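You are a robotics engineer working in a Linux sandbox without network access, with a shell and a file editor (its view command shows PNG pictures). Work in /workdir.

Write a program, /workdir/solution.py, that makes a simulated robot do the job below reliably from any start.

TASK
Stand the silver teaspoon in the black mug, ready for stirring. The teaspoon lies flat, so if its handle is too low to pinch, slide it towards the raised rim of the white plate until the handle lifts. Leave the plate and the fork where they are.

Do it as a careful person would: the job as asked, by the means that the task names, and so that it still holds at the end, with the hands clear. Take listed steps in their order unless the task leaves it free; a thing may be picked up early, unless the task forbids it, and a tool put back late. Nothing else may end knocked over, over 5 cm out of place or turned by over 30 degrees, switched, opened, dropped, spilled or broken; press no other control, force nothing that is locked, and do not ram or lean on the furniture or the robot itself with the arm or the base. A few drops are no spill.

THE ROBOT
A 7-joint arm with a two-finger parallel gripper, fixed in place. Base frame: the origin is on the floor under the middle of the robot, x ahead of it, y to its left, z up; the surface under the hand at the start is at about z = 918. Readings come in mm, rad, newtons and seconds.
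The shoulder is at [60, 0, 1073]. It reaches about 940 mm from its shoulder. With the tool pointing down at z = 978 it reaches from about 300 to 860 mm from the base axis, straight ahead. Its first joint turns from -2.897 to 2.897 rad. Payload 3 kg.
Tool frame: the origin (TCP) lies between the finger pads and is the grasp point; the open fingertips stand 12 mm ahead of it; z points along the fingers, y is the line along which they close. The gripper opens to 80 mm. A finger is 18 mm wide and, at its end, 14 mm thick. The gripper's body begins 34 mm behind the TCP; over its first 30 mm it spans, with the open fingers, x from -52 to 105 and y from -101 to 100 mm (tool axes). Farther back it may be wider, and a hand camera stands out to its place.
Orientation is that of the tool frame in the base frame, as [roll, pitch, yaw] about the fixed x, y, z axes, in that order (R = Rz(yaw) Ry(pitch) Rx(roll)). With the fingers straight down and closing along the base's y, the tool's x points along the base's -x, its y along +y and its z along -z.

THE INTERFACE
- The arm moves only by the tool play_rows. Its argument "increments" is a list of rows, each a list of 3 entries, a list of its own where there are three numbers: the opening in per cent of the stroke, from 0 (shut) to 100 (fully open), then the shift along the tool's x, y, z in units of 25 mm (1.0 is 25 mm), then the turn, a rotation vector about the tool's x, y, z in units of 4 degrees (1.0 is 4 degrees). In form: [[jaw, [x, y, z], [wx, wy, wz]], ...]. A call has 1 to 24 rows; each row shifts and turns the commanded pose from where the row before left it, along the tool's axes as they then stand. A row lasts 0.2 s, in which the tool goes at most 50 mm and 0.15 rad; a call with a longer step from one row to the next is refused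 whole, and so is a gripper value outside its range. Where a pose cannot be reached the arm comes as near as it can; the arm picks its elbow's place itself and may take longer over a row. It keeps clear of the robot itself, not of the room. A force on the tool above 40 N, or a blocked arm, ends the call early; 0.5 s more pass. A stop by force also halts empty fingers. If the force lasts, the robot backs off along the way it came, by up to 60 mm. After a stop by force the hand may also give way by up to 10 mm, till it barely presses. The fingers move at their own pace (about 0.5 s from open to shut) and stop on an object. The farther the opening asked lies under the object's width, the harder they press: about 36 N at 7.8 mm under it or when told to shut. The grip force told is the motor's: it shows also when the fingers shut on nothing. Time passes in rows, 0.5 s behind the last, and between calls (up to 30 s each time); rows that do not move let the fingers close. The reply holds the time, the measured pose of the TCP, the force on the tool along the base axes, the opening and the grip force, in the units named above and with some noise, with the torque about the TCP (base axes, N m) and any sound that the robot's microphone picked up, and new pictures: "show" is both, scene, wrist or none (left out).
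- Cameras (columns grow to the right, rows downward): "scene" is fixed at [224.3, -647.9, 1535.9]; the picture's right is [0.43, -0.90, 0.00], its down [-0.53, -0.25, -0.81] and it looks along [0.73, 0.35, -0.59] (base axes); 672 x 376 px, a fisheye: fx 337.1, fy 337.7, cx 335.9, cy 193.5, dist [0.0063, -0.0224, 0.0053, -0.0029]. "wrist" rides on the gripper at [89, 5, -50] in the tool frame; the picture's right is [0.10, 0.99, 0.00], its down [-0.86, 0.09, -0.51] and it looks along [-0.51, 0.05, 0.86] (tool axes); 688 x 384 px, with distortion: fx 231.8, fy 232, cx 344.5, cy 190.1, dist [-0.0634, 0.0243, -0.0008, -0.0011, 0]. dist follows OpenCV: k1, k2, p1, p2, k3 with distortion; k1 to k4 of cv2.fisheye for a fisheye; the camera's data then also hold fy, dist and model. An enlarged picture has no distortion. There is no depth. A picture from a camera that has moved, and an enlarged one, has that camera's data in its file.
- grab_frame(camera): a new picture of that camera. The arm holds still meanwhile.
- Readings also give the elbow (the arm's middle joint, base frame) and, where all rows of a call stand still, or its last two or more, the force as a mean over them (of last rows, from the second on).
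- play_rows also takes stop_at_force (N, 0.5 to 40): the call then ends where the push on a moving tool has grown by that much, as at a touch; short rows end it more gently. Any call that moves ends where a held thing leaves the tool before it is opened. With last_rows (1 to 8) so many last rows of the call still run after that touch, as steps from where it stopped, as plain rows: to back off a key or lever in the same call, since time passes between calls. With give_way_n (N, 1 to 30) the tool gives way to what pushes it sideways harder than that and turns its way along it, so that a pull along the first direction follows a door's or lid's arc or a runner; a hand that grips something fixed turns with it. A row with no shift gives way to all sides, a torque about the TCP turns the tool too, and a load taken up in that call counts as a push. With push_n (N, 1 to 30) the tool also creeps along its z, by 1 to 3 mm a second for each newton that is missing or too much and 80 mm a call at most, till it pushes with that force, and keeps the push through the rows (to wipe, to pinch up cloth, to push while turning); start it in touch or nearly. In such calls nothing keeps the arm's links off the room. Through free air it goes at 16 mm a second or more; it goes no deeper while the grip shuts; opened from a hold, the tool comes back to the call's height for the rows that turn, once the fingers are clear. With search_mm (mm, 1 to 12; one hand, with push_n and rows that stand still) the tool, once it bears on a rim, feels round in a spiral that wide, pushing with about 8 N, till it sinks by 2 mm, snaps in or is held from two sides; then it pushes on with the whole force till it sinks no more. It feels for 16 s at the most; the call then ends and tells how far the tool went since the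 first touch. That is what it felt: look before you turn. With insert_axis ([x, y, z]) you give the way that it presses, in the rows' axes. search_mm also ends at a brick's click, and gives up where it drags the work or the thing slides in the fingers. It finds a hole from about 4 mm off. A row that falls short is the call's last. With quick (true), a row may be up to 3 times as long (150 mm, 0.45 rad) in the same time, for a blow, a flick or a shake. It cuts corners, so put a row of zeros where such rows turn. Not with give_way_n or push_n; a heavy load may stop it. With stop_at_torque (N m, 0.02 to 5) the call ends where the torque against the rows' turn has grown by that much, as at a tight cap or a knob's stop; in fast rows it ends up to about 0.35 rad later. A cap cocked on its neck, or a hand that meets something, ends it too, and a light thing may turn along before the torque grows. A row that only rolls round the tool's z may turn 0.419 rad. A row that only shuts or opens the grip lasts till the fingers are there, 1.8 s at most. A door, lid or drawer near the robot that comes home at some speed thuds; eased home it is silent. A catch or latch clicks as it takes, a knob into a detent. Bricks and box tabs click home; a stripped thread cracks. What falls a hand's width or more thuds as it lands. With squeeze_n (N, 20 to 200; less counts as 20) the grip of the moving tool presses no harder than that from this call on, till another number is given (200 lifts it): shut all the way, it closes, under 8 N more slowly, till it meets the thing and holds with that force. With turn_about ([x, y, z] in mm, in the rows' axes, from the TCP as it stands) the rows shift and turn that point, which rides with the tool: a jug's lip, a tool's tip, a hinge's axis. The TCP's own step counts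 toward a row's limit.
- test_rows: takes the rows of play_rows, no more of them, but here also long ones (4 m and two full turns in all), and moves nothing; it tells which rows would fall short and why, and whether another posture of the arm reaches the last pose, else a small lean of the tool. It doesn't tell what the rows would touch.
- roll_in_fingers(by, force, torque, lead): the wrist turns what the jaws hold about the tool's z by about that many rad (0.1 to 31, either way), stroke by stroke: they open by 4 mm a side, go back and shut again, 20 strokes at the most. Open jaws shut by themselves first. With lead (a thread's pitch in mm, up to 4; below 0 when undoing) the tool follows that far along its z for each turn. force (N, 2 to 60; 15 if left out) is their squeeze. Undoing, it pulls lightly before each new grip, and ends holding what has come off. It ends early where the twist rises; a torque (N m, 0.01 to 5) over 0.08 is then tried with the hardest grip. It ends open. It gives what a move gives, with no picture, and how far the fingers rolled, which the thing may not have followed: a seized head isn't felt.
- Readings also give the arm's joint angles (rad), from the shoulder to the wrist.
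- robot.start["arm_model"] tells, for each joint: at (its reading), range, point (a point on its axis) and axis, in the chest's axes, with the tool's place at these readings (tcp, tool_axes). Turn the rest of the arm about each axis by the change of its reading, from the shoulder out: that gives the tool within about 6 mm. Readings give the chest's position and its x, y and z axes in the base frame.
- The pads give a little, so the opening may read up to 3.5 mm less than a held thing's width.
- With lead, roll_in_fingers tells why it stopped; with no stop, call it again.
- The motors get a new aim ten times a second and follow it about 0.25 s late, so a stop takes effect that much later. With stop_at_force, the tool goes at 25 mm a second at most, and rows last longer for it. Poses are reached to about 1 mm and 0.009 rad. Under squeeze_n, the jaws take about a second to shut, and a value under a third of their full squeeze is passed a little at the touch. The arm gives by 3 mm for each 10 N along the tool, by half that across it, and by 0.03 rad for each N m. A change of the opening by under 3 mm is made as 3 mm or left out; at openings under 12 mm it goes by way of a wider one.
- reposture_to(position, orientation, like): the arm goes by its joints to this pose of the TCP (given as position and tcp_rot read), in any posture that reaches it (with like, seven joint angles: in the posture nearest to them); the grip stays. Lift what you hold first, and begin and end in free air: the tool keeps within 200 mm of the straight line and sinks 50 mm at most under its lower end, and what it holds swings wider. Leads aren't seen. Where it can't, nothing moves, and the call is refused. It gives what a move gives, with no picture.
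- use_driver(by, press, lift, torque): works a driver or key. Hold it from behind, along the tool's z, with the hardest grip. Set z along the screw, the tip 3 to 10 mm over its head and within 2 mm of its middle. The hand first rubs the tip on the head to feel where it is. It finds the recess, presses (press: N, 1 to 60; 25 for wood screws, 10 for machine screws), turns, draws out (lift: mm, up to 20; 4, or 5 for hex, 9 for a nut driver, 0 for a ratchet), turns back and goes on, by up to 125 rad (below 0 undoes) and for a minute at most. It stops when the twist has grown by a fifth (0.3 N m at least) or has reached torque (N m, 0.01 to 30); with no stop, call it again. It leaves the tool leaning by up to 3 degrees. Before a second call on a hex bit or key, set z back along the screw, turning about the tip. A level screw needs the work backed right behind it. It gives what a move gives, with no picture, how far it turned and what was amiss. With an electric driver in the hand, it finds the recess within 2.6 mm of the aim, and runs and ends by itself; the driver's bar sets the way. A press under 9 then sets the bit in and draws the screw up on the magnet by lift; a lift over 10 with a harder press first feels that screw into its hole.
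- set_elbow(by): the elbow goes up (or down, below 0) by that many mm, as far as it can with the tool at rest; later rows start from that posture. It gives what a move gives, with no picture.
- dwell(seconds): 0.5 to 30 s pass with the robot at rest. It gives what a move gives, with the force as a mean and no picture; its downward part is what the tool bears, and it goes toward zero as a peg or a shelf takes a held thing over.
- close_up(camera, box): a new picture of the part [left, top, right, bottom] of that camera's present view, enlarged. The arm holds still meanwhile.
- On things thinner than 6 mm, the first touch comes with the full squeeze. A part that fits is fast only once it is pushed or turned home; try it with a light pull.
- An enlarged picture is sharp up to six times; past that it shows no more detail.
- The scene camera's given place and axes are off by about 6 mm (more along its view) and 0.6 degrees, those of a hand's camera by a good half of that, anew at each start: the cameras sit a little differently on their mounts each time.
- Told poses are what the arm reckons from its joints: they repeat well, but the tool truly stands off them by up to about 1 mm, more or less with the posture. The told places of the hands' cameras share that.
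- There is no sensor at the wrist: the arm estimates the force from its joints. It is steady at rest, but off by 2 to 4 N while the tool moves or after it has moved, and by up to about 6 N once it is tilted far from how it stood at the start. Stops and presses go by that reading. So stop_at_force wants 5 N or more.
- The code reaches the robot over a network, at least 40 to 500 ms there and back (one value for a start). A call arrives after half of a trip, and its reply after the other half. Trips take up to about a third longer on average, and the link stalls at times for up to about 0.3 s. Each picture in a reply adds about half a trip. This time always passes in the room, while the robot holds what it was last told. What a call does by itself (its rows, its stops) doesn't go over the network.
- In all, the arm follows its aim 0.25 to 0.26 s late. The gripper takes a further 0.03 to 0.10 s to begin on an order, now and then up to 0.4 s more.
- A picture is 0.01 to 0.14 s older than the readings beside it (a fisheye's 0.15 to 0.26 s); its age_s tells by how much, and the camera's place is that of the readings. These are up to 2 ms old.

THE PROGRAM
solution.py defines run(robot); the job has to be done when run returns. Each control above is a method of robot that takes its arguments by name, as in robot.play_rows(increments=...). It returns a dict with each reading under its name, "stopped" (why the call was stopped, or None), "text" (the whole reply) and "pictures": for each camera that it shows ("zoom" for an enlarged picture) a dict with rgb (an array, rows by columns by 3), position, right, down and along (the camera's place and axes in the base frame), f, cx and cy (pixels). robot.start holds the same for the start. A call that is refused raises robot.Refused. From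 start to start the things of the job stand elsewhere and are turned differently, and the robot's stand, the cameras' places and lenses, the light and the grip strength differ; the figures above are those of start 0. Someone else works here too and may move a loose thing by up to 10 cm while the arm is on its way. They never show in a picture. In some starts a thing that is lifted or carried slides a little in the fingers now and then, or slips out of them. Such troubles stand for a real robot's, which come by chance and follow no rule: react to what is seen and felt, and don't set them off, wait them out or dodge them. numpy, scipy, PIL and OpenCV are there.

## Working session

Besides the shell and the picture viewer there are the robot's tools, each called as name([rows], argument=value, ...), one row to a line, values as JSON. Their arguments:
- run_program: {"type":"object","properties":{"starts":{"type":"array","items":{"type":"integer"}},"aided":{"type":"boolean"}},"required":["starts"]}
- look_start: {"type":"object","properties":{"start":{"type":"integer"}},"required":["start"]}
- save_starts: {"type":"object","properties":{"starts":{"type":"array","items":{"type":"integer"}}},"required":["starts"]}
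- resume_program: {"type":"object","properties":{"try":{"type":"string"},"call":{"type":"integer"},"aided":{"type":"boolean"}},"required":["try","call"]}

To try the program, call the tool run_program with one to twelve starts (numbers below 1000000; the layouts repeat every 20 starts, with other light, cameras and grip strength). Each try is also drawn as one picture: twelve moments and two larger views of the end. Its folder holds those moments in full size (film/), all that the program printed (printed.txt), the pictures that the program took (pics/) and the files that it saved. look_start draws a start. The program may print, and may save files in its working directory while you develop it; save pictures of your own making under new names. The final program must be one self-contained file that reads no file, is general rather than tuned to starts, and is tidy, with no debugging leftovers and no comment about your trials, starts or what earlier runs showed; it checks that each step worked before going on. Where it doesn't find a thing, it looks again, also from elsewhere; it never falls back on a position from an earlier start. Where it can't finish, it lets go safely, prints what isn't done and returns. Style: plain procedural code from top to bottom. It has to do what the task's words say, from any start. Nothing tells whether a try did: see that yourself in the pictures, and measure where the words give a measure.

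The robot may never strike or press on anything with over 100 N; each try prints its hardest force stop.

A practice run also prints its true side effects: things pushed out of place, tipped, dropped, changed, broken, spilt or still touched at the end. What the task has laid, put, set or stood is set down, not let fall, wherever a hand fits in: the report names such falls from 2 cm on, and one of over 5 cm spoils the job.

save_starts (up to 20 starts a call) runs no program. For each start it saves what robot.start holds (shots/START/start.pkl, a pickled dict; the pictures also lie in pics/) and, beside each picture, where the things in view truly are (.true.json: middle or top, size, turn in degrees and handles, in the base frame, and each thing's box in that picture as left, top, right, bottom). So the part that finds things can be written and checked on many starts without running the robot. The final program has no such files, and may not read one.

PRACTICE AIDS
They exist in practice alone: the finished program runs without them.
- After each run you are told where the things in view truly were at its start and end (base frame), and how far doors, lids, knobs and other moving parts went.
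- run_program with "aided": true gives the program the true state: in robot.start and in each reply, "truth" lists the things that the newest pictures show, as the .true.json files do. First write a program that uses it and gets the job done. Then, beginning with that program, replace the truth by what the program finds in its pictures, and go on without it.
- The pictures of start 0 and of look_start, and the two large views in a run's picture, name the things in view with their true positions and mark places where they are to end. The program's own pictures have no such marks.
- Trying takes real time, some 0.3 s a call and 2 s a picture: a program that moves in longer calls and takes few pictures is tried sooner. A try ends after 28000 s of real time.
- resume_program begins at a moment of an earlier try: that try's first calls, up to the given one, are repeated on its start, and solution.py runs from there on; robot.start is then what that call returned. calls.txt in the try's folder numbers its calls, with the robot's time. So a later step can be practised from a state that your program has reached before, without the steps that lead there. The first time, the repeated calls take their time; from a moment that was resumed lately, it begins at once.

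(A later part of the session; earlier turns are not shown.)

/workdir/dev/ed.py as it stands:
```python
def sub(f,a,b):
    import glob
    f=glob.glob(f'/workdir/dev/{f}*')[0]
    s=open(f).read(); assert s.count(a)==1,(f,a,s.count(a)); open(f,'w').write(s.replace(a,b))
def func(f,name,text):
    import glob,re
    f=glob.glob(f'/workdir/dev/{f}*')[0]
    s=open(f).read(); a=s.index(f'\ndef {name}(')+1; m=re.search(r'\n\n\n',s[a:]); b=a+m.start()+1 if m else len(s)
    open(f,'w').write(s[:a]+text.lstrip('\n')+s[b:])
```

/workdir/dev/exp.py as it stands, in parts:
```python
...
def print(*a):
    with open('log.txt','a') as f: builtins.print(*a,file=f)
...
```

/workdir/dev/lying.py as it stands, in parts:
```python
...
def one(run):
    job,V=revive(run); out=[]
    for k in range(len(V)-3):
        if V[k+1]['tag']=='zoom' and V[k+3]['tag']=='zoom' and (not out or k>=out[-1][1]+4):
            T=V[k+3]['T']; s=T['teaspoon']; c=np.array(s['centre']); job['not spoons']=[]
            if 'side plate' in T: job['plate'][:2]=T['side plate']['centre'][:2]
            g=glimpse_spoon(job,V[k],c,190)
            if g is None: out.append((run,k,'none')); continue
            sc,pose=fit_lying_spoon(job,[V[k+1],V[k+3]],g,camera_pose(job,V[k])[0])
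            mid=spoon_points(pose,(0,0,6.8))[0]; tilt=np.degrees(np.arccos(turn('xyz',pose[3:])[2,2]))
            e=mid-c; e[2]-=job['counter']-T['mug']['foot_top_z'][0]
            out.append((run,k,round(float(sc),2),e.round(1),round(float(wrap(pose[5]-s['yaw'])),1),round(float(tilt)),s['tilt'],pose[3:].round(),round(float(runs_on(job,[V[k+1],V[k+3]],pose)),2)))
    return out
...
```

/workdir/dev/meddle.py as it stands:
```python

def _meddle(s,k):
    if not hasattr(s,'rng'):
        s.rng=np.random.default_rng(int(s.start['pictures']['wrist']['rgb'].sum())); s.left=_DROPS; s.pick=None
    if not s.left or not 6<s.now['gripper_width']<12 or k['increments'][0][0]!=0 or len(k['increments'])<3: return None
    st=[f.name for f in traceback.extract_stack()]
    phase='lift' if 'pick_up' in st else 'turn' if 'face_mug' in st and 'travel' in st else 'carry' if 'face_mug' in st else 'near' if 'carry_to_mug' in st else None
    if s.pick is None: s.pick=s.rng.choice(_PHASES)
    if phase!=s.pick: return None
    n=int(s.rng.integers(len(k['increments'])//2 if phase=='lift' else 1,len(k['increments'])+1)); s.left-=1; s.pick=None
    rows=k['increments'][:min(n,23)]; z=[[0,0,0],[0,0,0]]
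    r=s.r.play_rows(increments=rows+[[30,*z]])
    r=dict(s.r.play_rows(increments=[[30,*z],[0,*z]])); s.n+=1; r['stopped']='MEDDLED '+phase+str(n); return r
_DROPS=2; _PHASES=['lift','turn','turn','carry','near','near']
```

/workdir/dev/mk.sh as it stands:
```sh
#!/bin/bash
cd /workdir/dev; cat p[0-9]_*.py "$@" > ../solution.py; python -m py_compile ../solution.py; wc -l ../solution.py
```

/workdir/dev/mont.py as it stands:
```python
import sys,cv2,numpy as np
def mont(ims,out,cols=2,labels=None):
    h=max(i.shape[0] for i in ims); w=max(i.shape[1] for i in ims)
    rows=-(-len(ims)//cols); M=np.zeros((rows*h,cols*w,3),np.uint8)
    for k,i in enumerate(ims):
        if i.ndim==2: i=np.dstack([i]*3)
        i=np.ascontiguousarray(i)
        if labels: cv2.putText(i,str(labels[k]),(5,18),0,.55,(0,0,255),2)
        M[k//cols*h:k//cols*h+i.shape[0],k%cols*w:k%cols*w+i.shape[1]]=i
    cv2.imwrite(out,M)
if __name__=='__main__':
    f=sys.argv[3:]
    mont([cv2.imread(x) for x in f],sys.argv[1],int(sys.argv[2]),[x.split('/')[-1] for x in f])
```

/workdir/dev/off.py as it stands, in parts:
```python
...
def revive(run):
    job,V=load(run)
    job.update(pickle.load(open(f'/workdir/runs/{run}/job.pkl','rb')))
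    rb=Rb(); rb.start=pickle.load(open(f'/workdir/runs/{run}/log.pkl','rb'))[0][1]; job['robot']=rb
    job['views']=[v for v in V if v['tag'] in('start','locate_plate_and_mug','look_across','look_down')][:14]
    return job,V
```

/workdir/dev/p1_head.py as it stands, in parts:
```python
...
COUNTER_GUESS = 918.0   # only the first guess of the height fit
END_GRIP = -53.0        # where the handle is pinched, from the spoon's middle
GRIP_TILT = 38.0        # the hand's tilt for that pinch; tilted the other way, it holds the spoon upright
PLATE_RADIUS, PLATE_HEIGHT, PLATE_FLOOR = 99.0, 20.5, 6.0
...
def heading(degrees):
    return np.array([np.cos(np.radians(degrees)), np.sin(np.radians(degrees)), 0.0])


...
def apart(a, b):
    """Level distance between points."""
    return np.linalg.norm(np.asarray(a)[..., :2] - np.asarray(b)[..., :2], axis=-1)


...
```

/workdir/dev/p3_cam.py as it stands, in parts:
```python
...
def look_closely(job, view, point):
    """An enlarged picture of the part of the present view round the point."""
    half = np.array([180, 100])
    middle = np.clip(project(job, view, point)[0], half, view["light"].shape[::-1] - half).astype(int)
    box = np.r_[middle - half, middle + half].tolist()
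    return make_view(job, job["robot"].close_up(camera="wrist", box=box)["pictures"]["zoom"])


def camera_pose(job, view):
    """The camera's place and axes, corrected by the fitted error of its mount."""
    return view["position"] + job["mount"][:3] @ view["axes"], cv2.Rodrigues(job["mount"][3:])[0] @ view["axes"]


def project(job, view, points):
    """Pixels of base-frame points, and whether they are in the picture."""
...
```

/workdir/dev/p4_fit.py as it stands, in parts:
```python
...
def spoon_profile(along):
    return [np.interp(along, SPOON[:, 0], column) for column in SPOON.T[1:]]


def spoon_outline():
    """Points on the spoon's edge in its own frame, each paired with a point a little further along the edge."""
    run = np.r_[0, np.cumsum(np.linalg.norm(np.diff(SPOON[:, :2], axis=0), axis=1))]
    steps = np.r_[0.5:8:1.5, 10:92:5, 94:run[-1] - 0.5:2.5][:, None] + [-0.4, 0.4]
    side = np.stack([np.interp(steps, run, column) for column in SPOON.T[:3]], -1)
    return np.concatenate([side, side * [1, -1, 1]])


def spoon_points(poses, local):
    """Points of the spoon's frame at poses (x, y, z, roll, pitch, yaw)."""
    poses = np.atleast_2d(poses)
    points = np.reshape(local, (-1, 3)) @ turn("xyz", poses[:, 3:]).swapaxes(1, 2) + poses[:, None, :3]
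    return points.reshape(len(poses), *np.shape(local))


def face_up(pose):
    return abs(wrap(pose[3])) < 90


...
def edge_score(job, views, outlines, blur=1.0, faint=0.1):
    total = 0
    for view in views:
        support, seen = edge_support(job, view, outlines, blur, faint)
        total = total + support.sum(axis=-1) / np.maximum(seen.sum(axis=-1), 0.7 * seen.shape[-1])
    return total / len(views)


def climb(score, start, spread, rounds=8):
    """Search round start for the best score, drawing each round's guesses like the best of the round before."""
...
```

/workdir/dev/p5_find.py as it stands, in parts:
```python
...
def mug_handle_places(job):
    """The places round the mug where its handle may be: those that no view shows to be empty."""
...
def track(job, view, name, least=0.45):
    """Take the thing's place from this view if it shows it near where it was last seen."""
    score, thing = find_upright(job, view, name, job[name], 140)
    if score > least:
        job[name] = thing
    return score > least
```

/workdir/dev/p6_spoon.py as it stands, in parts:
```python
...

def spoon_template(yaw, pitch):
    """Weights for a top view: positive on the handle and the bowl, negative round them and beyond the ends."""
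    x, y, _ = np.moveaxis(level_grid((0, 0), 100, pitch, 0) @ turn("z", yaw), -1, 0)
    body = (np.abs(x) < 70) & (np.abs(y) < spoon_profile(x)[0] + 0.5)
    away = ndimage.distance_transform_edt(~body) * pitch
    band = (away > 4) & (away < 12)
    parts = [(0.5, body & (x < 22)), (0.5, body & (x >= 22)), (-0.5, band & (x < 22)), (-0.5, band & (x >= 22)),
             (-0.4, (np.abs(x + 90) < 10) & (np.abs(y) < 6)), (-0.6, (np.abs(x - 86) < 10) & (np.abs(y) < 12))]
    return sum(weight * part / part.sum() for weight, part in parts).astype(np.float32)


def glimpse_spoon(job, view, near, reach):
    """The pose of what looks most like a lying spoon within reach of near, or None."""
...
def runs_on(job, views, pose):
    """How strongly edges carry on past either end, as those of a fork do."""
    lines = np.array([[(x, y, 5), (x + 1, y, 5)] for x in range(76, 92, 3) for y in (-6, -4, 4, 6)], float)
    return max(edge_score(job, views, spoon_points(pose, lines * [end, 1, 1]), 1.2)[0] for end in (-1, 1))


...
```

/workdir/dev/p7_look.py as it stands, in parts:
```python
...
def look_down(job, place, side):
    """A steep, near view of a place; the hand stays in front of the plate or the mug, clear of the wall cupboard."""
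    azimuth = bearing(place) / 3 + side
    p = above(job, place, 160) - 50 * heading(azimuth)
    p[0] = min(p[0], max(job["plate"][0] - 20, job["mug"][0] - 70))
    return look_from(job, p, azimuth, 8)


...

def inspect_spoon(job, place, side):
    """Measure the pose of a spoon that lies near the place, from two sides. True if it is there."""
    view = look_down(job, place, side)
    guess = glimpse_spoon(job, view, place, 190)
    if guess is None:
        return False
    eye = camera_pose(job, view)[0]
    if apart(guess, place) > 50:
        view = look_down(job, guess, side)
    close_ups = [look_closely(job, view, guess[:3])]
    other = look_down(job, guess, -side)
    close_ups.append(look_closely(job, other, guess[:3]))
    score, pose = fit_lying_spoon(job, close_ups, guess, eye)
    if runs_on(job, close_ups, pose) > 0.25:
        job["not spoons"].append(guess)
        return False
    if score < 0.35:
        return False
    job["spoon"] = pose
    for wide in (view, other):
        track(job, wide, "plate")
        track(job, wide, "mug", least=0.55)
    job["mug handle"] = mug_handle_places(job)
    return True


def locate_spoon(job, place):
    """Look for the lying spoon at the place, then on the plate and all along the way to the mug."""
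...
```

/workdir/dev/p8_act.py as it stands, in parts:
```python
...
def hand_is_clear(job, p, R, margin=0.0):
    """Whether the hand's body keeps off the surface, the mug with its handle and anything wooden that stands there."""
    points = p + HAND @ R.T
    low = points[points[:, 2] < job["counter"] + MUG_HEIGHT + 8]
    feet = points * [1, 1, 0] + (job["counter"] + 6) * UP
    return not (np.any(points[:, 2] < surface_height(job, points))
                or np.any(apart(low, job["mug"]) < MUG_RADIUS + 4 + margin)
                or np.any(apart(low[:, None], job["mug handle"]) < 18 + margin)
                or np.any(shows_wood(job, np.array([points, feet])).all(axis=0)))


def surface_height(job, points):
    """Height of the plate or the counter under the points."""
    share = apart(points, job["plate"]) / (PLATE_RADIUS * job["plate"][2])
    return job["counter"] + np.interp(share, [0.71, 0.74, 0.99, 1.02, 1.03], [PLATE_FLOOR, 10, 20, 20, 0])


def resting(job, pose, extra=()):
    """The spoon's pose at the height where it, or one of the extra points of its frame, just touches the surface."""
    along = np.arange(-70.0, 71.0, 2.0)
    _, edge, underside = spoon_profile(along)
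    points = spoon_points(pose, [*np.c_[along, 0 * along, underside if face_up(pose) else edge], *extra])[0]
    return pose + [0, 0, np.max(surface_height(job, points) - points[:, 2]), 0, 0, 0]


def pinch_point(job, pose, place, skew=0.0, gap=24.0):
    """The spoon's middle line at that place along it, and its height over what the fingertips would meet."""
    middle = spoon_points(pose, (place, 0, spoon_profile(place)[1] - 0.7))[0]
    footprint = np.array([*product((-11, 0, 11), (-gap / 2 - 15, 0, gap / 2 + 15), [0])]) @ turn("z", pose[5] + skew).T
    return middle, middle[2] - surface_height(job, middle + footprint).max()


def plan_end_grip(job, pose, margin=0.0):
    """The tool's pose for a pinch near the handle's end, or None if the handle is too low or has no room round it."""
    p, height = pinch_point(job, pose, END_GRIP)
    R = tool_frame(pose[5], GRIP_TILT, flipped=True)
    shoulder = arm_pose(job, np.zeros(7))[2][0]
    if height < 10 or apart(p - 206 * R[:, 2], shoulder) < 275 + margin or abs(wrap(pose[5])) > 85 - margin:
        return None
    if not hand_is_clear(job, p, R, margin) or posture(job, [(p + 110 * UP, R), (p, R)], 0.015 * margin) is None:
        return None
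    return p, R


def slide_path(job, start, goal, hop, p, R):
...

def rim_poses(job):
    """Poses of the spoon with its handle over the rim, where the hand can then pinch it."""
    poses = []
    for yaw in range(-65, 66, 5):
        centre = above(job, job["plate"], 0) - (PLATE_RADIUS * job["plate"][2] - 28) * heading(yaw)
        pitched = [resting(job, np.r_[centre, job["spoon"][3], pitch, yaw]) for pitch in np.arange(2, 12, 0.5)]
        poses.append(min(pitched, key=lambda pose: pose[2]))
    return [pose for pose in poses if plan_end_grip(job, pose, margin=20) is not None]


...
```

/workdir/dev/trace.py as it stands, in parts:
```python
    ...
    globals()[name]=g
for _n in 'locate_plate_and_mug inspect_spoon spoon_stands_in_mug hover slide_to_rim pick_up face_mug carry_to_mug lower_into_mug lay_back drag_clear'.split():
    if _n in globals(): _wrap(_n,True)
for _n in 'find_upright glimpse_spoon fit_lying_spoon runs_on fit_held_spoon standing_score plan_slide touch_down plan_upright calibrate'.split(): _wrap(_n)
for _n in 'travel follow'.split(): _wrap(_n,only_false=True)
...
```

View /tmp/a.png

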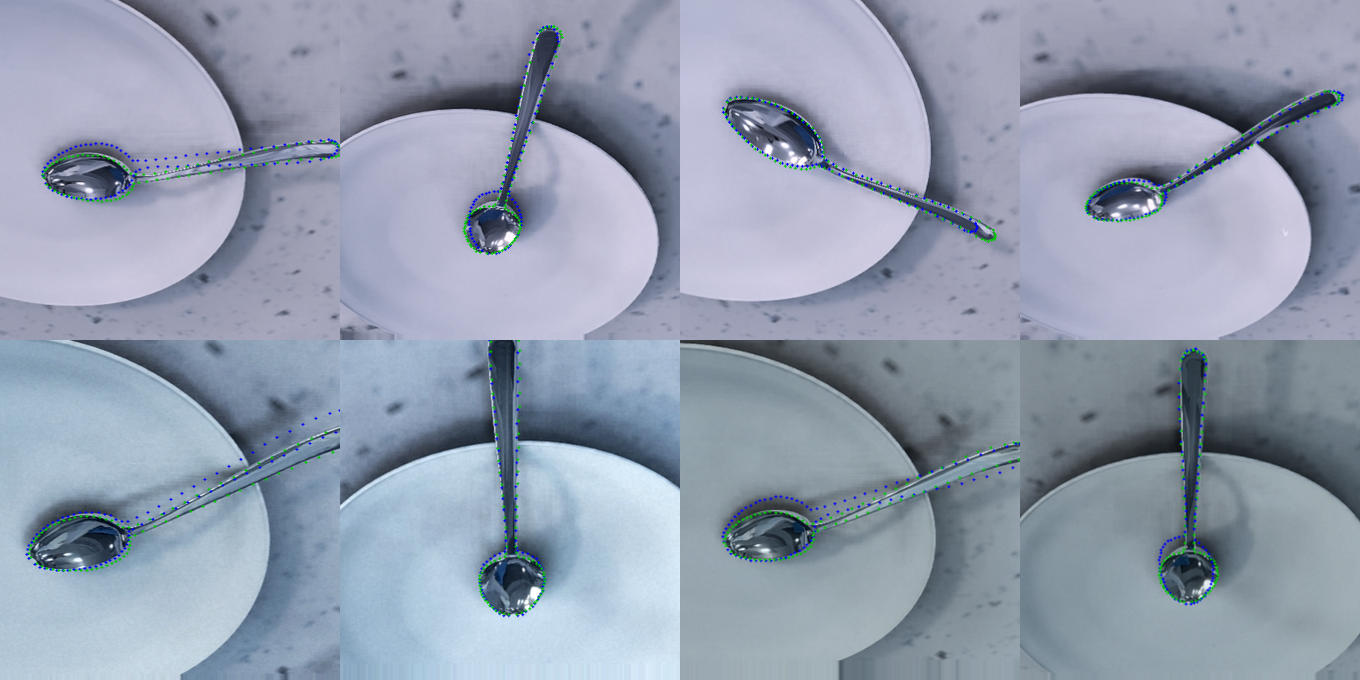

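```bash
cd /workdir; cat > dev/t.py <<'E'
exec(open('/workdir/dev/ed.py').read())
func('p8','surface_height','#X\n'); func('p8','resting','#X\n'); sub('p8','#X\n\n\n#X\n\n\n','')
sub('p6','''def spoon_template(''','''def surface_height(job, points):
    """Height of the plate or the counter under the points."""
    share = apart(points, job["plate"]) / (PLATE_RADIUS * job["plate"][2])
    return job["counter"] + np.interp(share, [0.71, 0.74, 0.99, 1.02, 1.03], [PLATE_FLOOR, 10, 20, 20, 0])


def keel(pose):
    """Points along the side of the spoon that faces down, in its own frame."""
    along = np.arange(-70.0, 71.0, 2.0)
    _, edge, underside = spoon_profile(along)
    return np.c_[along, 0 * along, underside if face_up(pose) else edge]


def resting(job, pose, extra=()):
    """The spoon's pose at the height where it, or one of the extra points of its frame, just touches the surface."""
    points = spoon_points(pose, [*keel(pose), *extra])[0]
    return pose + [0, 0, np.max(surface_height(job, points) - points[:, 2]), 0, 0, 0]


def settled(job, places, roll):
    """The poses in which a spoon comes to rest at the places (x, y, yaw): those with the lowest centre of mass."""
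    poses = np.zeros((len(places), 6))
    poses[:, [0, 1, 5]], poses[:, 3] = places, roll
    local = keel(poses[0])
    points = spoon_points(poses, local)
    falls = np.linspace(-0.25, 0.25, 51)
    heights = np.max((surface_height(job, points) - points[..., 2])[:, None] + falls[:, None] * local[:, 0], axis=2)
    lowest = np.argmin(heights - falls * SPOON_BALANCE, axis=1)
    poses[:, 2], poses[:, 4] = heights[np.arange(len(poses)), lowest], np.degrees(np.arctan(falls[lowest]))
    return poses


def spoon_template(''')
sub('p1','END_GRIP =','SPOON_BALANCE = 22.0    # the centre of mass, from the spoon\'s middle towards its bowl\nEND_GRIP =')
func('p6','fit_lying_spoon','''
def fit_lying_spoon(job, views, guess):
    """The best score and pose of the spoon's outline near the guess, either face up."""
    outline = spoon_outline()

    def score(poses, blur=1.2):
        return edge_score(job, views, spoon_points(poses, outline), blur)

    fits = []
    for roll in (-14, 0, 14, 172, 188):
        place = climb(lambda places: score(settled(job, places, roll), 2.5), guess[[0, 1, 5]], np.array([5, 5, 4]), 4)
        pose = climb(score, settled(job, [place], roll)[0], np.array([1, 1, 1.2, 4, 1, 0.5]), rounds=6)
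        fits.append((score(pose)[0] - 0.01 * abs(pose[2] - resting(job, pose)[2]), pose))
    return max(fits, key=lambda fit: fit[0])
''')
func('p7','inspect_spoon','''
def inspect_spoon(job, place, side):
    """Measure the pose of a spoon that lies near the place, from two sides. True if it is there."""
    view = look_down(job, place, side)
    guess = glimpse_spoon(job, view, place, 190)
    if guess is None:
        return False
    if apart(guess, place) > 50:
        view = look_down(job, guess, side)
        guess = glimpse_spoon(job, view, guess, 60)
        if guess is None:
            return False
    close_ups = [look_closely(job, view, guess[:3])]
    other = look_down(job, guess, -side)
    close_ups.append(look_closely(job, other, guess[:3]))
    for wide in (view, other):
        track(job, wide, "plate")
        track(job, wide, "mug", least=0.55)
    score, pose = fit_lying_spoon(job, close_ups, guess)
    if runs_on(job, close_ups, pose) > 0.25:
        job["not spoons"].append(guess)
        return False
    if score < 0.35:
        return False
    job["spoon"], job["mug handle"] = pose, mug_handle_places(job)
    return True
''')
func('p8','rim_poses','''
def rim_poses(job):
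    """Poses of the spoon with its handle over the rim, where the hand can then pinch it."""
    out = PLATE_RADIUS * job["plate"][2] - 28
    places = [np.r_[job["plate"][:2] - out * heading(yaw)[:2], yaw] for yaw in range(-65, 66, 5)]
    return [pose for pose in settled(job, places, job["spoon"][3]) if plan_end_grip(job, pose, margin=20) is not None]
''')
sub('lying',",g,camera_pose(job,V[k])[0])",",g)")
E
python dev/t.py; time python dev/lying.py '01[345]*'; dev/mk.sh trace.py meddle.py
```

```text
015_start36 17 0.44 [1.1 0.  0.8] -2.4 4 18 [  -4.    0. -127.] 0.0
67 [0.5 0.3 0.  0.1] [1.68 1.24 1.34 0.7 ]
1042 ../solution.py
real	0m40.297s
user	1m15.057s
sys	0m0.780s
```

run_program(starts=[60,61,62,63,64,65,66,67,68,69,70,71], aided=true)

```text
start 60: the program ran to its end; ended at 234 s after 125 calls; force stops 0; side effects: none; picture: runs/016_start60/film.png
truly, at the start (base frame, mm): teaspoon middle [419.0, 458.0, 931.0], turned 3.0 degrees; mug middle [580.0, 629.0, 965.0], turned -167.0 degrees; side plate middle [419.0, 458.0, 928.0], turned 3.0 degrees
truly, at the end (base frame, mm): teaspoon middle [620.0, 638.0, 989.0], turned -171.0 degrees; mug middle [580.0, 629.0, 965.0], turned -167.0 degrees; side plate middle [404.0, 445.0, 928.0], turned 14.0 degrees; rice cooker lever middle [591.0, 971.0, 968.0], turned to 0.0 degrees (shut 0.0, open 12.0); rice cooker plug middle [778.0, 727.0, 929.0], turned 109.0 degrees; rice cooker lid middle [680.0, 1005.0, 1063.0], turned 3.0 degrees
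truly, parts that move: second corner drawer slides from 0 (shut) to 380 (open) mm: 0 at the start, 0 to 0 on the way, 0 at the end; rice cooker lever turns from 0 (shut) to 12 (open) degrees: 0 at the start, 0 to 0 on the way, 0 at the end
The teaspoon stands in the mug.

start 61: the program ran to its end; ended at 283 s after 147 calls; force stops 0; side effects: plate was pushed out of place; plate was to be left alone; picture: runs/016_start61/film.png
truly, at the start (base frame, mm): teaspoon middle [501.0, 179.0, 924.0], turned 7.0 degrees; mug middle [599.0, 647.0, 958.0], turned 79.0 degrees; side plate middle [501.0, 179.0, 921.0], turned 7.0 degrees; fork middle [488.0, -113.0, 922.0], turned 38.0 degrees; bamboo stand middle [767.0, 197.0, 1019.0], turned -8.0 degrees
truly, at the end (base frame, mm): teaspoon middle [469.0, 248.0, 919.0], turned -64.0 degrees; mug middle [599.0, 647.0, 958.0], turned 79.0 degrees; side plate middle [490.0, 105.0, 921.0], turned 12.0 degrees
truly, parts that move: second corner drawer slides from 0 (shut) to 380 (open) mm: 0 at the start, 0 to 0 on the way, 0 at the end; first corner drawer slides from 0 (shut) to 380 (open) mm: 0 at the start, 0 to 0 on the way, 0 at the end; rice cooker lever turns from 0 (shut) to 12 (open) degrees: 0 at the start, 0 to 0 on the way, 0 at the end
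The teaspoon is not in the mug: can't find the teaspoon.

start 62: the program ran to its end; ended at 267 s after 136 calls; force stops 0; side effects: plate was pushed out of place; picture: runs/016_start62/film.png
truly, at the start (base frame, mm): teaspoon middle [421.0, 202.0, 924.0], turned -1.0 degrees; mug middle [543.0, 504.0, 958.0], turned 120.0 degrees; side plate middle [421.0, 202.0, 921.0], turned -1.0 degrees
truly, at the end (base frame, mm): teaspoon middle [572.0, 497.0, 982.0], turned -160.0 degrees; mug middle [543.0, 504.0, 958.0], turned 120.0 degrees; side plate middle [454.0, 212.0, 921.0], turned 38.0 degrees
truly, parts that move: second corner drawer slides from 0 (shut) to 380 (open) mm: 0 at the start, 0 to 0 on the way, 0 at the end; first corner drawer slides from 0 (shut) to 380 (open) mm: 0 at the start, 0 to 0 on the way, 0 at the end; rice cooker lever turns from 0 (shut) to 12 (open) degrees: 0 at the start, 0 to 0 on the way, 0 at the end
The teaspoon stands in the mug.

start 63: the program ran to its end; ended at 240 s after 129 calls; force stops 0; side effects: none; picture: runs/016_start63/film.png
truly, at the start (base frame, mm): teaspoon middle [451.0, 505.0, 930.0], turned 5.0 degrees; mug middle [360.0, 705.0, 965.0], turned -74.0 degrees; side plate middle [451.0, 505.0, 927.0], turned 5.0 degrees
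truly, at the end (base frame, mm): teaspoon middle [360.0, 741.0, 987.0], turned -107.0 degrees; mug middle [360.0, 705.0, 965.0], turned -74.0 degrees; side plate middle [449.0, 504.0, 927.0], turned 6.0 degrees
truly, parts that move: second corner drawer slides from 0 (shut) to 380 (open) mm: 0 at the start, 0 to 0 on the way, 0 at the end; first corner drawer slides from 0 (shut) to 380 (open) mm: 0 at the start, 0 to 0 on the way, 0 at the end; rice cooker lever turns from 0 (shut) to 12 (open) degrees: 0 at the start, 0 to 0 on the way, 0 at the end; third corner drawer slides from 0 (shut) to 380 (open) mm: 0 at the start, 0 to 0 on the way, 0 at the end
The teaspoon stands in the mug.

start 64: the program ran to its end; ended at 120 s after 63 calls; force stops 0; side effects: teaspoon was dropped, not set down; picture: runs/016_start64/film.png
truly, at the start (base frame, mm): teaspoon middle [441.0, 211.0, 937.0], turned 4.0 degrees; mug middle [366.0, 686.0, 971.0], turned -17.0 degrees; side plate middle [441.0, 211.0, 934.0], turned 4.0 degrees; fork middle [473.0, 24.0, 935.0], turned -9.0 degrees; bamboo stand middle [717.0, 75.0, 1044.0], turned 30.0 degrees
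truly, at the end (base frame, mm): teaspoon middle [437.0, 622.0, 931.0], turned -137.0 degrees; mug middle [366.0, 686.0, 971.0], turned -17.0 degrees; side plate middle [441.0, 211.0, 934.0], turned 4.0 degrees; rice cooker plug middle [760.0, 680.0, 935.0], turned 80.0 degrees; rice cooker middle [678.0, 953.0, 984.0], turned -68.0 degrees
truly, parts that move: rice cooker lever turns from 0 (shut) to 12 (open) degrees: 0 at the start, 0 to 0 on the way, 0 at the end
The teaspoon is not in the mug: the hand has no room to get at the teaspoon.

start 65: the program ran to its end; ended at 259 s after 133 calls; force stops 0; side effects: none; picture: runs/016_start65/film.png
truly, at the start (base frame, mm): teaspoon middle [510.0, 143.0, 919.0], turned -6.0 degrees; mug middle [465.0, 492.0, 953.0], turned 147.0 degrees; side plate middle [510.0, 143.0, 916.0], turned -6.0 degrees
truly, at the end (base frame, mm): teaspoon middle [571.0, 572.0, 913.0], turned -128.0 degrees; mug middle [465.0, 492.0, 953.0], turned 147.0 degrees; side plate middle [509.0, 142.0, 916.0], turned -5.0 degrees; second corner drawer middle [530.0, 352.0, 759.0], slid to 0.0 (shut 0.0, open 380.0)
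truly, parts that move: second corner drawer slides from 0 (shut) to 380 (open) mm: 0 at the start, 0 to 0 on the way, 0 at the end; rice cooker lever turns from 0 (shut) to 12 (open) degrees: 0 at the start, 0 to 0 on the way, 0 at the end
The teaspoon is not in the mug: can't find the teaspoon.

start 66: the program ran to its end; ended at 277 s after 138 calls; force stops 0; side effects: none; picture: runs/016_start66/film.png
truly, at the start (base frame, mm): teaspoon middle [463.0, 244.0, 934.0], turned 6.0 degrees; mug middle [274.0, 625.0, 969.0], turned 30.0 degrees; side plate middle [463.0, 244.0, 931.0], turned 6.0 degrees
truly, at the end (base frame, mm): teaspoon middle [263.0, 637.0, 992.0], turned -105.0 degrees; mug middle [274.0, 625.0, 969.0], turned 30.0 degrees; side plate middle [463.0, 244.0, 931.0], turned 6.0 degrees
truly, parts that move: first corner drawer slides from 0 (shut) to 380 (open) mm: 0 at the start, 0 to 0 on the way, 0 at the end; second corner drawer slides from 0 (shut) to 380 (open) mm: 0 at the start, 0 to 0 on the way, 0 at the end; third corner drawer slides from 0 (shut) to 380 (open) mm: 0 at the start, 0 to 0 on the way, 0 at the end
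The teaspoon stands in the mug.

start 67: the program ran to its end; ended at 237 s after 136 calls; force stops 0; side effects: none; picture: runs/016_start67/film.png
truly, at the start (base frame, mm): teaspoon middle [463.0, 150.0, 936.0], turned 1.0 degrees; mug middle [458.0, 379.0, 970.0], turned -134.0 degrees; side plate middle [463.0, 150.0, 933.0], turned 1.0 degrees; bamboo stand middle [735.0, 137.0, 1028.0], turned 52.0 degrees; fork middle [443.0, -152.0, 933.0], turned -10.0 degrees
truly, at the end (base frame, mm): teaspoon middle [486.0, 409.0, 994.0], turned -132.0 degrees; mug middle [458.0, 379.0, 970.0], turned -134.0 degrees; side plate middle [461.0, 151.0, 933.0], turned 0.0 degrees
truly, parts that move: second corner drawer slides from 0 (shut) to 380 (open) mm: 0 at the start, 0 to 0 on the way, 0 at the end
The teaspoon stands in the mug.

start 68: the program ran to its end; ended at 257 s after 126 calls; force stops 0; side effects: none; picture: runs/016_start68/film.png
truly, at the start (base frame, mm): teaspoon middle [443.0, 255.0, 930.0], turned 3.0 degrees; mug middle [434.0, 589.0, 964.0], turned 28.0 degrees; side plate middle [443.0, 255.0, 926.0], turned 3.0 degrees; bamboo stand middle [772.0, 114.0, 1026.0], turned -48.0 degrees; fork middle [390.0, 9.0, 927.0], turned 57.0 degrees
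truly, at the end (base frame, mm): teaspoon middle [432.0, 597.0, 987.0], turned -131.0 degrees; mug middle [434.0, 589.0, 964.0], turned 28.0 degrees; side plate middle [443.0, 256.0, 926.0], turned 4.0 degrees
truly, parts that move: second corner drawer slides from 0 (shut) to 380 (open) mm: 0 at the start, 0 to 0 on the way, 0 at the end; first corner drawer slides from 0 (shut) to 380 (open) mm: 0 at the start, 0 to 0 on the way, 0 at the end; rice cooker lever turns from 0 (shut) to 12 (open) degrees: 0 at the start, 0 to 0 on the way, 0 at the end; third corner drawer slides from 0 (shut) to 380 (open) mm: 0 at the start, 0 to 0 on the way, 0 at the end
The teaspoon stands in the mug.

start 69: the program ran to its end; ended at 265 s after 137 calls; force stops 0; side effects: none; picture: runs/016_start69/film.png
truly, at the start (base frame, mm): teaspoon middle [504.0, 26.0, 921.0], turned 0.0 degrees; mug middle [423.0, 353.0, 955.0], turned -27.0 degrees; side plate middle [504.0, 26.0, 917.0], turned 0.0 degrees
truly, at the end (base frame, mm): teaspoon middle [419.0, 378.0, 978.0], turned -123.0 degrees; mug middle [423.0, 353.0, 955.0], turned -27.0 degrees; side plate middle [504.0, 27.0, 917.0], turned 0.0 degrees
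truly, parts that move: first corner drawer slides from 0 (shut) to 380 (open) mm: 0 at the start, 0 to 0 on the way, 0 at the end; second corner drawer slides from 0 (shut) to 380 (open) mm: 0 at the start, 0 to 0 on the way, 0 at the end
The teaspoon stands in the mug.

start 70: the program ran to its end; ended at 305 s after 180 calls; force stops 0; side effects: none; picture: runs/016_start70/film.png
truly, at the start (base frame, mm): teaspoon middle [642.0, -402.0, 934.0], turned -5.0 degrees; mug middle [708.0, 73.0, 968.0], turned 113.0 degrees; side plate middle [642.0, -402.0, 930.0], turned -5.0 degrees
truly, at the end (base frame, mm): teaspoon middle [732.0, 68.0, 991.0], turned -143.0 degrees; mug middle [708.0, 73.0, 968.0], turned 113.0 degrees; side plate middle [644.0, -406.0, 930.0], turned -13.0 degrees; rice cooker lever middle [879.0, 46.0, 970.0], turned to 0.0 degrees (shut 0.0, open 12.0); third corner drawer middle [676.0, 23.0, 774.0], slid to 0.0 (shut 0.0, open 380.0); rice cooker lid middle [971.0, 68.0, 1066.0], turned -5.0 degrees
truly, parts that move: rice cooker lever turns from 0 (shut) to 12 (open) degrees: 0 at the start, 0 to 0 on the way, 0 at the end; third corner drawer slides from 0 (shut) to 380 (open) mm: 0 at the start, 0 to 0 on the way, 0 at the end; second corner drawer slides from 0 (shut) to 380 (open) mm: 0 at the start, 0 to 0 on the way, 0 at the end; first corner drawer slides from 0 (shut) to 380 (open) mm: 0 at the start, 0 to 0 on the way, 0 at the end
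The teaspoon stands in the mug.

start 71: the program ran to its end; ended at 175 s after 95 calls; force stops 0; side effects: none; picture: runs/016_start71/film.png
truly, at the start (base frame, mm): teaspoon middle [505.0, 108.0, 929.0], turned 1.0 degrees; mug middle [420.0, 527.0, 963.0], turned -4.0 degrees; side plate middle [505.0, 108.0, 925.0], turned 1.0 degrees
truly, at the end (base frame, mm): teaspoon middle [509.0, 521.0, 923.0], turned -156.0 degrees; mug middle [420.0, 527.0, 963.0], turned -4.0 degrees; side plate middle [505.0, 108.0, 925.0], turned 1.0 degrees
truly, parts that move: second corner drawer slides from 0 (shut) to 380 (open) mm: 0 at the start, 0 to 0 on the way, 0 at the end
The teaspoon is not in the mug: can't find the teaspoon.
```

```bash
cd /workdir; cat > dev/brief.py <<'E'
import sys,re
for run in sys.argv[1:]:
    print('=====',run); on=False
    text=open(f'{run}/log.txt').read()
    on='MEDDLED' not in text
    for l in text.splitlines():
        on|='MEDDLED' in l or 'held thing' in l
        if not on: continue
        l=re.sub(r'\s+',' ',l.strip()); l=re.sub(r'q=\[[^\]]*\]','',l); l=re.sub(r'\[\d\.\ds\]','',l)
        l=l.replace('the force on the tool changed by as much as was ask','force').replace('stopped in row','r').replace('; the commanded pose is','').replace('the held thing left the tool','SLIP')
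        l=re.sub(r'(\d\d+)\.\d*(?=[ ,\]])',r'\1',l).replace('[ ','[').replace(', ',' ')
        if l[0]=='>' or re.match(r'SOUND|- (calibrate|find_upright|glimpse_spoon \[|runs_on -?0\.0|follow|plan_upright R|fit_held_spoon True)|< (hover \[|locate_plate_and_mug \(\))',l): continue
        if re.match('< (slide_to_rim|pick_up|face|carry|lower|hover)',l): l=l.split(' w=')[0]
        if l.startswith('shut'): l=l.split('[')[0]
        l=re.sub(r'w=\S+ h=\S+','',l).replace('fit_lying_spoon','fit').replace('inspect_spoon','insp').replace('- ','')
        print(l,end='\n' if re.match('< (slide_to|spoon_st|\S+ False)',l) else ' ')
    print()
E
python dev/brief.py runs/016_start{60,61,62,64,65,70,71} 2>/dev/null
```

```text
===== runs/016_start60
STOP 43 MEDDLED turn18 [0.7 -0.6 0.7] [396 457 1086] 0.0 travel False [396 457 1086]  < face_mug False
fit (0.53,[419 468 924 13 3.4 -98]) < insp True   true [417 468 933] -99 18  plan_slide ([416 462 938],R,24,[419 468 924 13 3.4 -98],[389 523 928 13 8. -65 ],0)  STOP 55 r 17: force [0.4 0.6 1.1] [414 462 936] 23.5 touch_down 2.14 shut 57 4.8  < slide_to_rim None
fit (0.56,[387 522 928 9.9 7. -64]) < insp True   true [386 521 938] -63 18  shut 71 9.2  < pick_up True STOP 76 MEDDLED carry1 [-0.3 -0.9 0.0] [430 469 1113] 0.0 < face_mug False
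fit (0.57,[490 497 928 13 8. -156]) < insp True   true [488 498 937] -156 19  plan_slide ([522 512 942],R,24,[490 497 928 13 8. -156],[389 523 928 13 8. -65 ],0)  touch_down 0.00 shut 91 7.5  < slide_to_rim None
fit (0.54,[390 523 929 11 8.1 -62]) < insp True   true [390 522 937] -63 18  shut 106 9.2  < pick_up True < face_mug True < carry_to_mug True shut 114 9.2  STOP 118 r 21: force [0.6 0.5 2.5] [613 638 1045] 9.2 < lower_into_mug True standing_score 0.79 < spoon_stands_in_mug True   true [620 638 989] -171 69

===== runs/016_start61
STOP 45 MEDDLED carry5 [0.0 0.3 2.1] [530 295 1120] 0.0 < face_mug False
glimpse_spoon None < insp False   true [604 351 919] -126 176 
fit (0.08,[482 279 915 -3.3 -1.6 -176]) < insp False   true [604 351 919] -126 176 
glimpse_spoon None < insp False   true [604 351 919] -126 176
fit (0.51,[601 353 926 186 2.3 -127]) < insp True   true [604 351 919] -126 176  plan_slide ([620 377 924],R,24,[601 353 924 186 2.3 -127],[470 245 933 186 5.7 -65 ],0)  STOP 71 r 16: force [-0.6 0.8 1.2] [620 377 923] 24.5 touch_down 0.37 shut 73 7.3  < slide_to_rim None
fit (0.34,[463 260 927 181 -12 -75]) < insp False   true [469 248 919] -64 176 
fit (0.36,[466 261 927 163 -13 -75]) < insp True   true [469 248 919] -64 176  plan_slide ([465 252 925],R,24,[466 261 929 163 -13 -75],[458 171 933 163 5.7 -65 ],0) < hover None < slide_to_rim None
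fit (0.34,[462 261 928 181 -12 -75]) < insp False   true [469 248 919] -64 176 
fit (0.34,[464 261 927 176 -12 -76]) < insp False   true [469 248 919] -64 176 
glimpse_spoon None < insp False   true [469 248 919] -64 176
glimpse_spoon None < insp False   true [469 248 919] -64 176
travel False [527 645 1071]  travel False [527 645 1071]  fit (0.19,[652 722 910 -30 2.4 41]) runs_on 0.18 < insp False   true [469 248 919] -64 176 
fit (0.34,[463 257 929 176 -10 -73]) < insp False   true [469 248 919] -64 176 
fit (0.31,[467 261 926 165 -11 -73]) < insp False   true [469 248 919] -64 176 
travel False [420 226 1070]  travel False [495 603 1070]  travel False [495 603 1070]  travel False [465 639 1070]  fit (0.21,[660 703 922 165 2. -149]) runs_on 0.19 < insp False   true [469 248 919] -64 176 
standing_score 0.22 standing_score 0.29 < spoon_stands_in_mug False   true [469 248 919] -64 176

===== runs/016_start62
STOP 42 MEDDLED carry1 [-1.9 -0.8 -0.1] [430 219 1104] 0.0 < face_mug False
fit (0.49,[480 253 924 10 7.6 -152]) < insp True   true [479 253 931] -153 16  plan_slide ([511 269 935],R,24,[480 253 923 10 7.6 -152],[390 268 923 10 8. -65 ],0) touch_down 0.00 shut 57 7.1  < slide_to_rim None
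fit (0.47,[401 272 924 -2.5 8.2 -50]) < insp True   true [403 272 930] -51 7  shut 73 8.8  < pick_up True STOP 77 MEDDLED turn3 [-2.0 0.9 -1.1] [428 240 1068] 0.0 travel False [428 240 1068]  < face_mug False
fit (0.51,[428 239 923 -16 7.9 -61]) < insp True   true [431 239 931] -61 16  plan_slide ([434 234 936],R,24,[428 239 923 -16 7.9 -61],[417 272 923 -16 8. -60 ],0) touch_down 0.00 shut 90 4.4  < slide_to_rim None
fit (0.50,[421 277 923 -3.1 7.2 -65]) < insp True   true [423 276 931] -65 7  shut 104 9.4  STOP 105 r 6: SLIP [0.8 0.3 -0.5] [411 299 992] 0.0 < pick_up False
fit (0.51,[424 272 924 -1.5 8.1 -63]) < insp True   true [425 272 931] -64 8  shut 118 9.4  < pick_up True < face_mug True < carry_to_mug True shut 126 9.4  STOP 130 r 20: force [-1.8 0.2 2.6] [563 494 1039] 9.4 < lower_into_mug True standing_score 1.00 < spoon_stands_in_mug True   true [572 497 982] -160 68

===== runs/016_start64
STOP 54 MEDDLED near2 [-2.7 0.5 1.1] [389 545 1163] 0.0 < carry_to_mug False
fit (0.51,[439 618 922 16 0.8 -136]) < insp True   true [437 622 931] -137 18  plan_slide None 
===== runs/016_start65
STOP 44 MEDDLED carry1 [-0.2 0.7 -1.1] [508 163 1096] 0.0 < face_mug False
fit (0.53,[540 214 917 4.3 7.3 -128]) < insp True   true [540 214 925] -127 14  plan_slide ([565 247 928],R,24,[540 214 916 4.3 7.3 -128],[478 207 917 4.3 7.4 -65 ],0)  touch_down 0.00 shut 59 7.5  shut 61 7.5  < slide_to_rim None
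fit (0.49,[477 207 917 4.6 8. -63]) < insp True   true [478 207 925] -64 9  shut 75 9.2  < pick_up True < face_mug True STOP 82 MEDDLED near7 [0.5 -1.3 -0.7] [502 455 1142] 0.0 < carry_to_mug False
standing_score 0.13 standing_score 0.19 < spoon_stands_in_mug False   true [571 572 913] -128 13
glimpse_spoon None < insp False   true [571 572 913] -128 13 
fit (0.13,[486 484 906 18 -1. 129]) runs_on 0.16 < insp False   true [571 572 913] -128 13 
glimpse_spoon None < insp False   true [571 572 913] -128 13
glimpse_spoon None < insp False   true [571 572 913] -128 13 
fit (0.13,[523 516 918 183 1.2 99]) < insp False   true [571 572 913] -128 13 
glimpse_spoon None < insp False   true [571 572 913] -128 13
fit (0.20,[476 243 925 167 7.7 29]) < insp False   true [571 572 913] -128 13 
fit (0.16,[503 505 915 194 2. -7.8]) < insp False   true [571 572 913] -128 13 
standing_score 0.12 standing_score 0.19 < spoon_stands_in_mug False   true [571 572 913] -128 13

===== runs/016_start70
STOP 42 MEDDLED turn17 [-2.7 -2.1 -0.1] [617 -398 1085] 0.0 travel False [617 -398 1085]  < face_mug False
fit (0.53,[613 -354 932 15 -5.7 93]) < insp True   true [614 -355 942] 94 20  plan_slide ([616 -349 949],R,24,[613 -354 934 15 -5.7 93],[606 -465 931 15 8. 60 ],0)  touch_down 0.00 shut 57 5.1  < slide_to_rim None
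fit (0.59,[604 -465 932 -1.3 6.7 56]) < insp True   true [604 -465 940] 56 7  shut 72 9.2  < pick_up True STOP 78 MEDDLED carry9 [-4.2 -2.7 2.2] [683 -204 1144] 0.0 < face_mug False
fit (0.62,[749 -140 919 -6.7 -0.5 -140]) < insp True   true [750 -141 928] -140 0  plan_slide ([745 -145 934 ],R,24,[749 -140 919 -6.7 -0.5 -140],[615 -341 931 -6.7 8. -65 ],0)  STOP 92 r 15: force [-3.6 -3.7 -0.4] [745 -145 932] 23.8 touch_down 1.22 shut 94 4.4  < slide_to_rim None
fit (0.54,[615 -339 931 -1.4 6.4 -66]) < insp True   true [615 -340 940] -66 7  shut 110 9.2  < pick_up True < face_mug True < carry_to_mug True shut 118 9.2  STOP 122 r 22: force [-2.9 -1.8 1.8] [725 61 1048] 9.2 < lower_into_mug True standing_score 0.55 standing_score 0.58 < spoon_stands_in_mug False   true [732 68 991] -143 67
glimpse_spoon None < insp False   true [732 68 991] -143 67 
fit (0.15,[780 83 923 -16 -0.4 149]) < insp False   true [732 68 991] -143 67 
glimpse_spoon None < insp False   true [732 68 991] -143 67
glimpse_spoon None < insp False   true [732 68 991] -143 67
glimpse_spoon None < insp False   true [732 68 991] -143 67 
fit (0.17,[695 -313 945 159 13 -23 ]) < insp False   true [732 68 991] -143 67 
fit (0.21,[655 -309 929 23 9.8 171]) < insp False   true [732 68 991] -143 67 
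fit (0.19,[769 74 933 165 2.6 -30]) < insp False   true [732 68 991] -143 67 
standing_score 0.43 standing_score 0.73 < spoon_stands_in_mug True   true [732 68 991] -143 67

===== runs/016_start71
STOP 44 MEDDLED near5 [4.6 -3.0 0.7] [436 459 1151] 0.0 < carry_to_mug False
standing_score 0.16 standing_score 0.21 < spoon_stands_in_mug False   true [509 521 923] -156 13 
fit (0.34,[507 521 914 -6.5 -0. -154]) < insp False   true [509 521 923] -156 13 
glimpse_spoon None < insp False   true [509 521 923] -156 13 
glimpse_spoon None < insp False   true [509 521 923] -156 13
glimpse_spoon None < insp False   true [509 521 923] -156 13 
fit (0.35,[508 518 915 12 0.4 -151]) < insp False   true [509 521 923] -156 13 
glimpse_spoon None < insp False   true [509 521 923] -156 13
fit (0.15,[456 199 915 13 0.1 -152]) < insp False   true [509 521 923] -156 13 
glimpse_spoon None < insp False   true [509 521 923] -156 13
standing_score 0.16 standing_score 0.22 < spoon_stands_in_mug False   true [509 521 923] -156 13
```

```bash
cd /workdir; cat > dev/t2.py <<'E'
exec(open('/workdir/dev/off.py').read())
ims=[]
for run,c in (('016_start61',(604,351)),('016_start65',(571,572)),('016_start71',(509,521)),('016_start64',(437,622))):
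    job,V=revive(run); W=[(k,v) for k,v in enumerate(V) if v['tag']=='look_down' and apart(v['T']['teaspoon']['centre'],c)<3]
    for k,v in (W*3)[:3]:
        im=v['rgb'].copy(); u=project(job,v,np.array(v['T']['teaspoon']['centre']))[0]; cv2.circle(im,tuple(np.round(u).astype(int).tolist()),50,(0,255,0),1)
        ims.append(cv2.resize(im,None,fx=.7,fy=.7,interpolation=cv2.INTER_AREA)); print(run,k,v['position'].round())
mont(ims,'/tmp/a.png',3)
E
python dev/t2.py
```

```text
016_start61 17 [ 419.  194. 1109.]
016_start61 18 [ 454.  243. 1110.]
016_start61 19 [ 386.  333. 1110.]
016_start65 33 [ 399.  354. 1104.]
016_start65 34 [ 419.  423. 1104.]
016_start65 35 [ 360.  487. 1106.]
016_start71 21 [ 335.  352. 1115.]
016_start71 22 [ 398.  406. 1115.]
016_start71 24 [ 364.  557. 1114.]
016_start64 22 [ 303.  433. 1120.]
016_start64 23 [ 347.  497. 1120.]
016_start64 25 [ 296.  642. 1121.]
```

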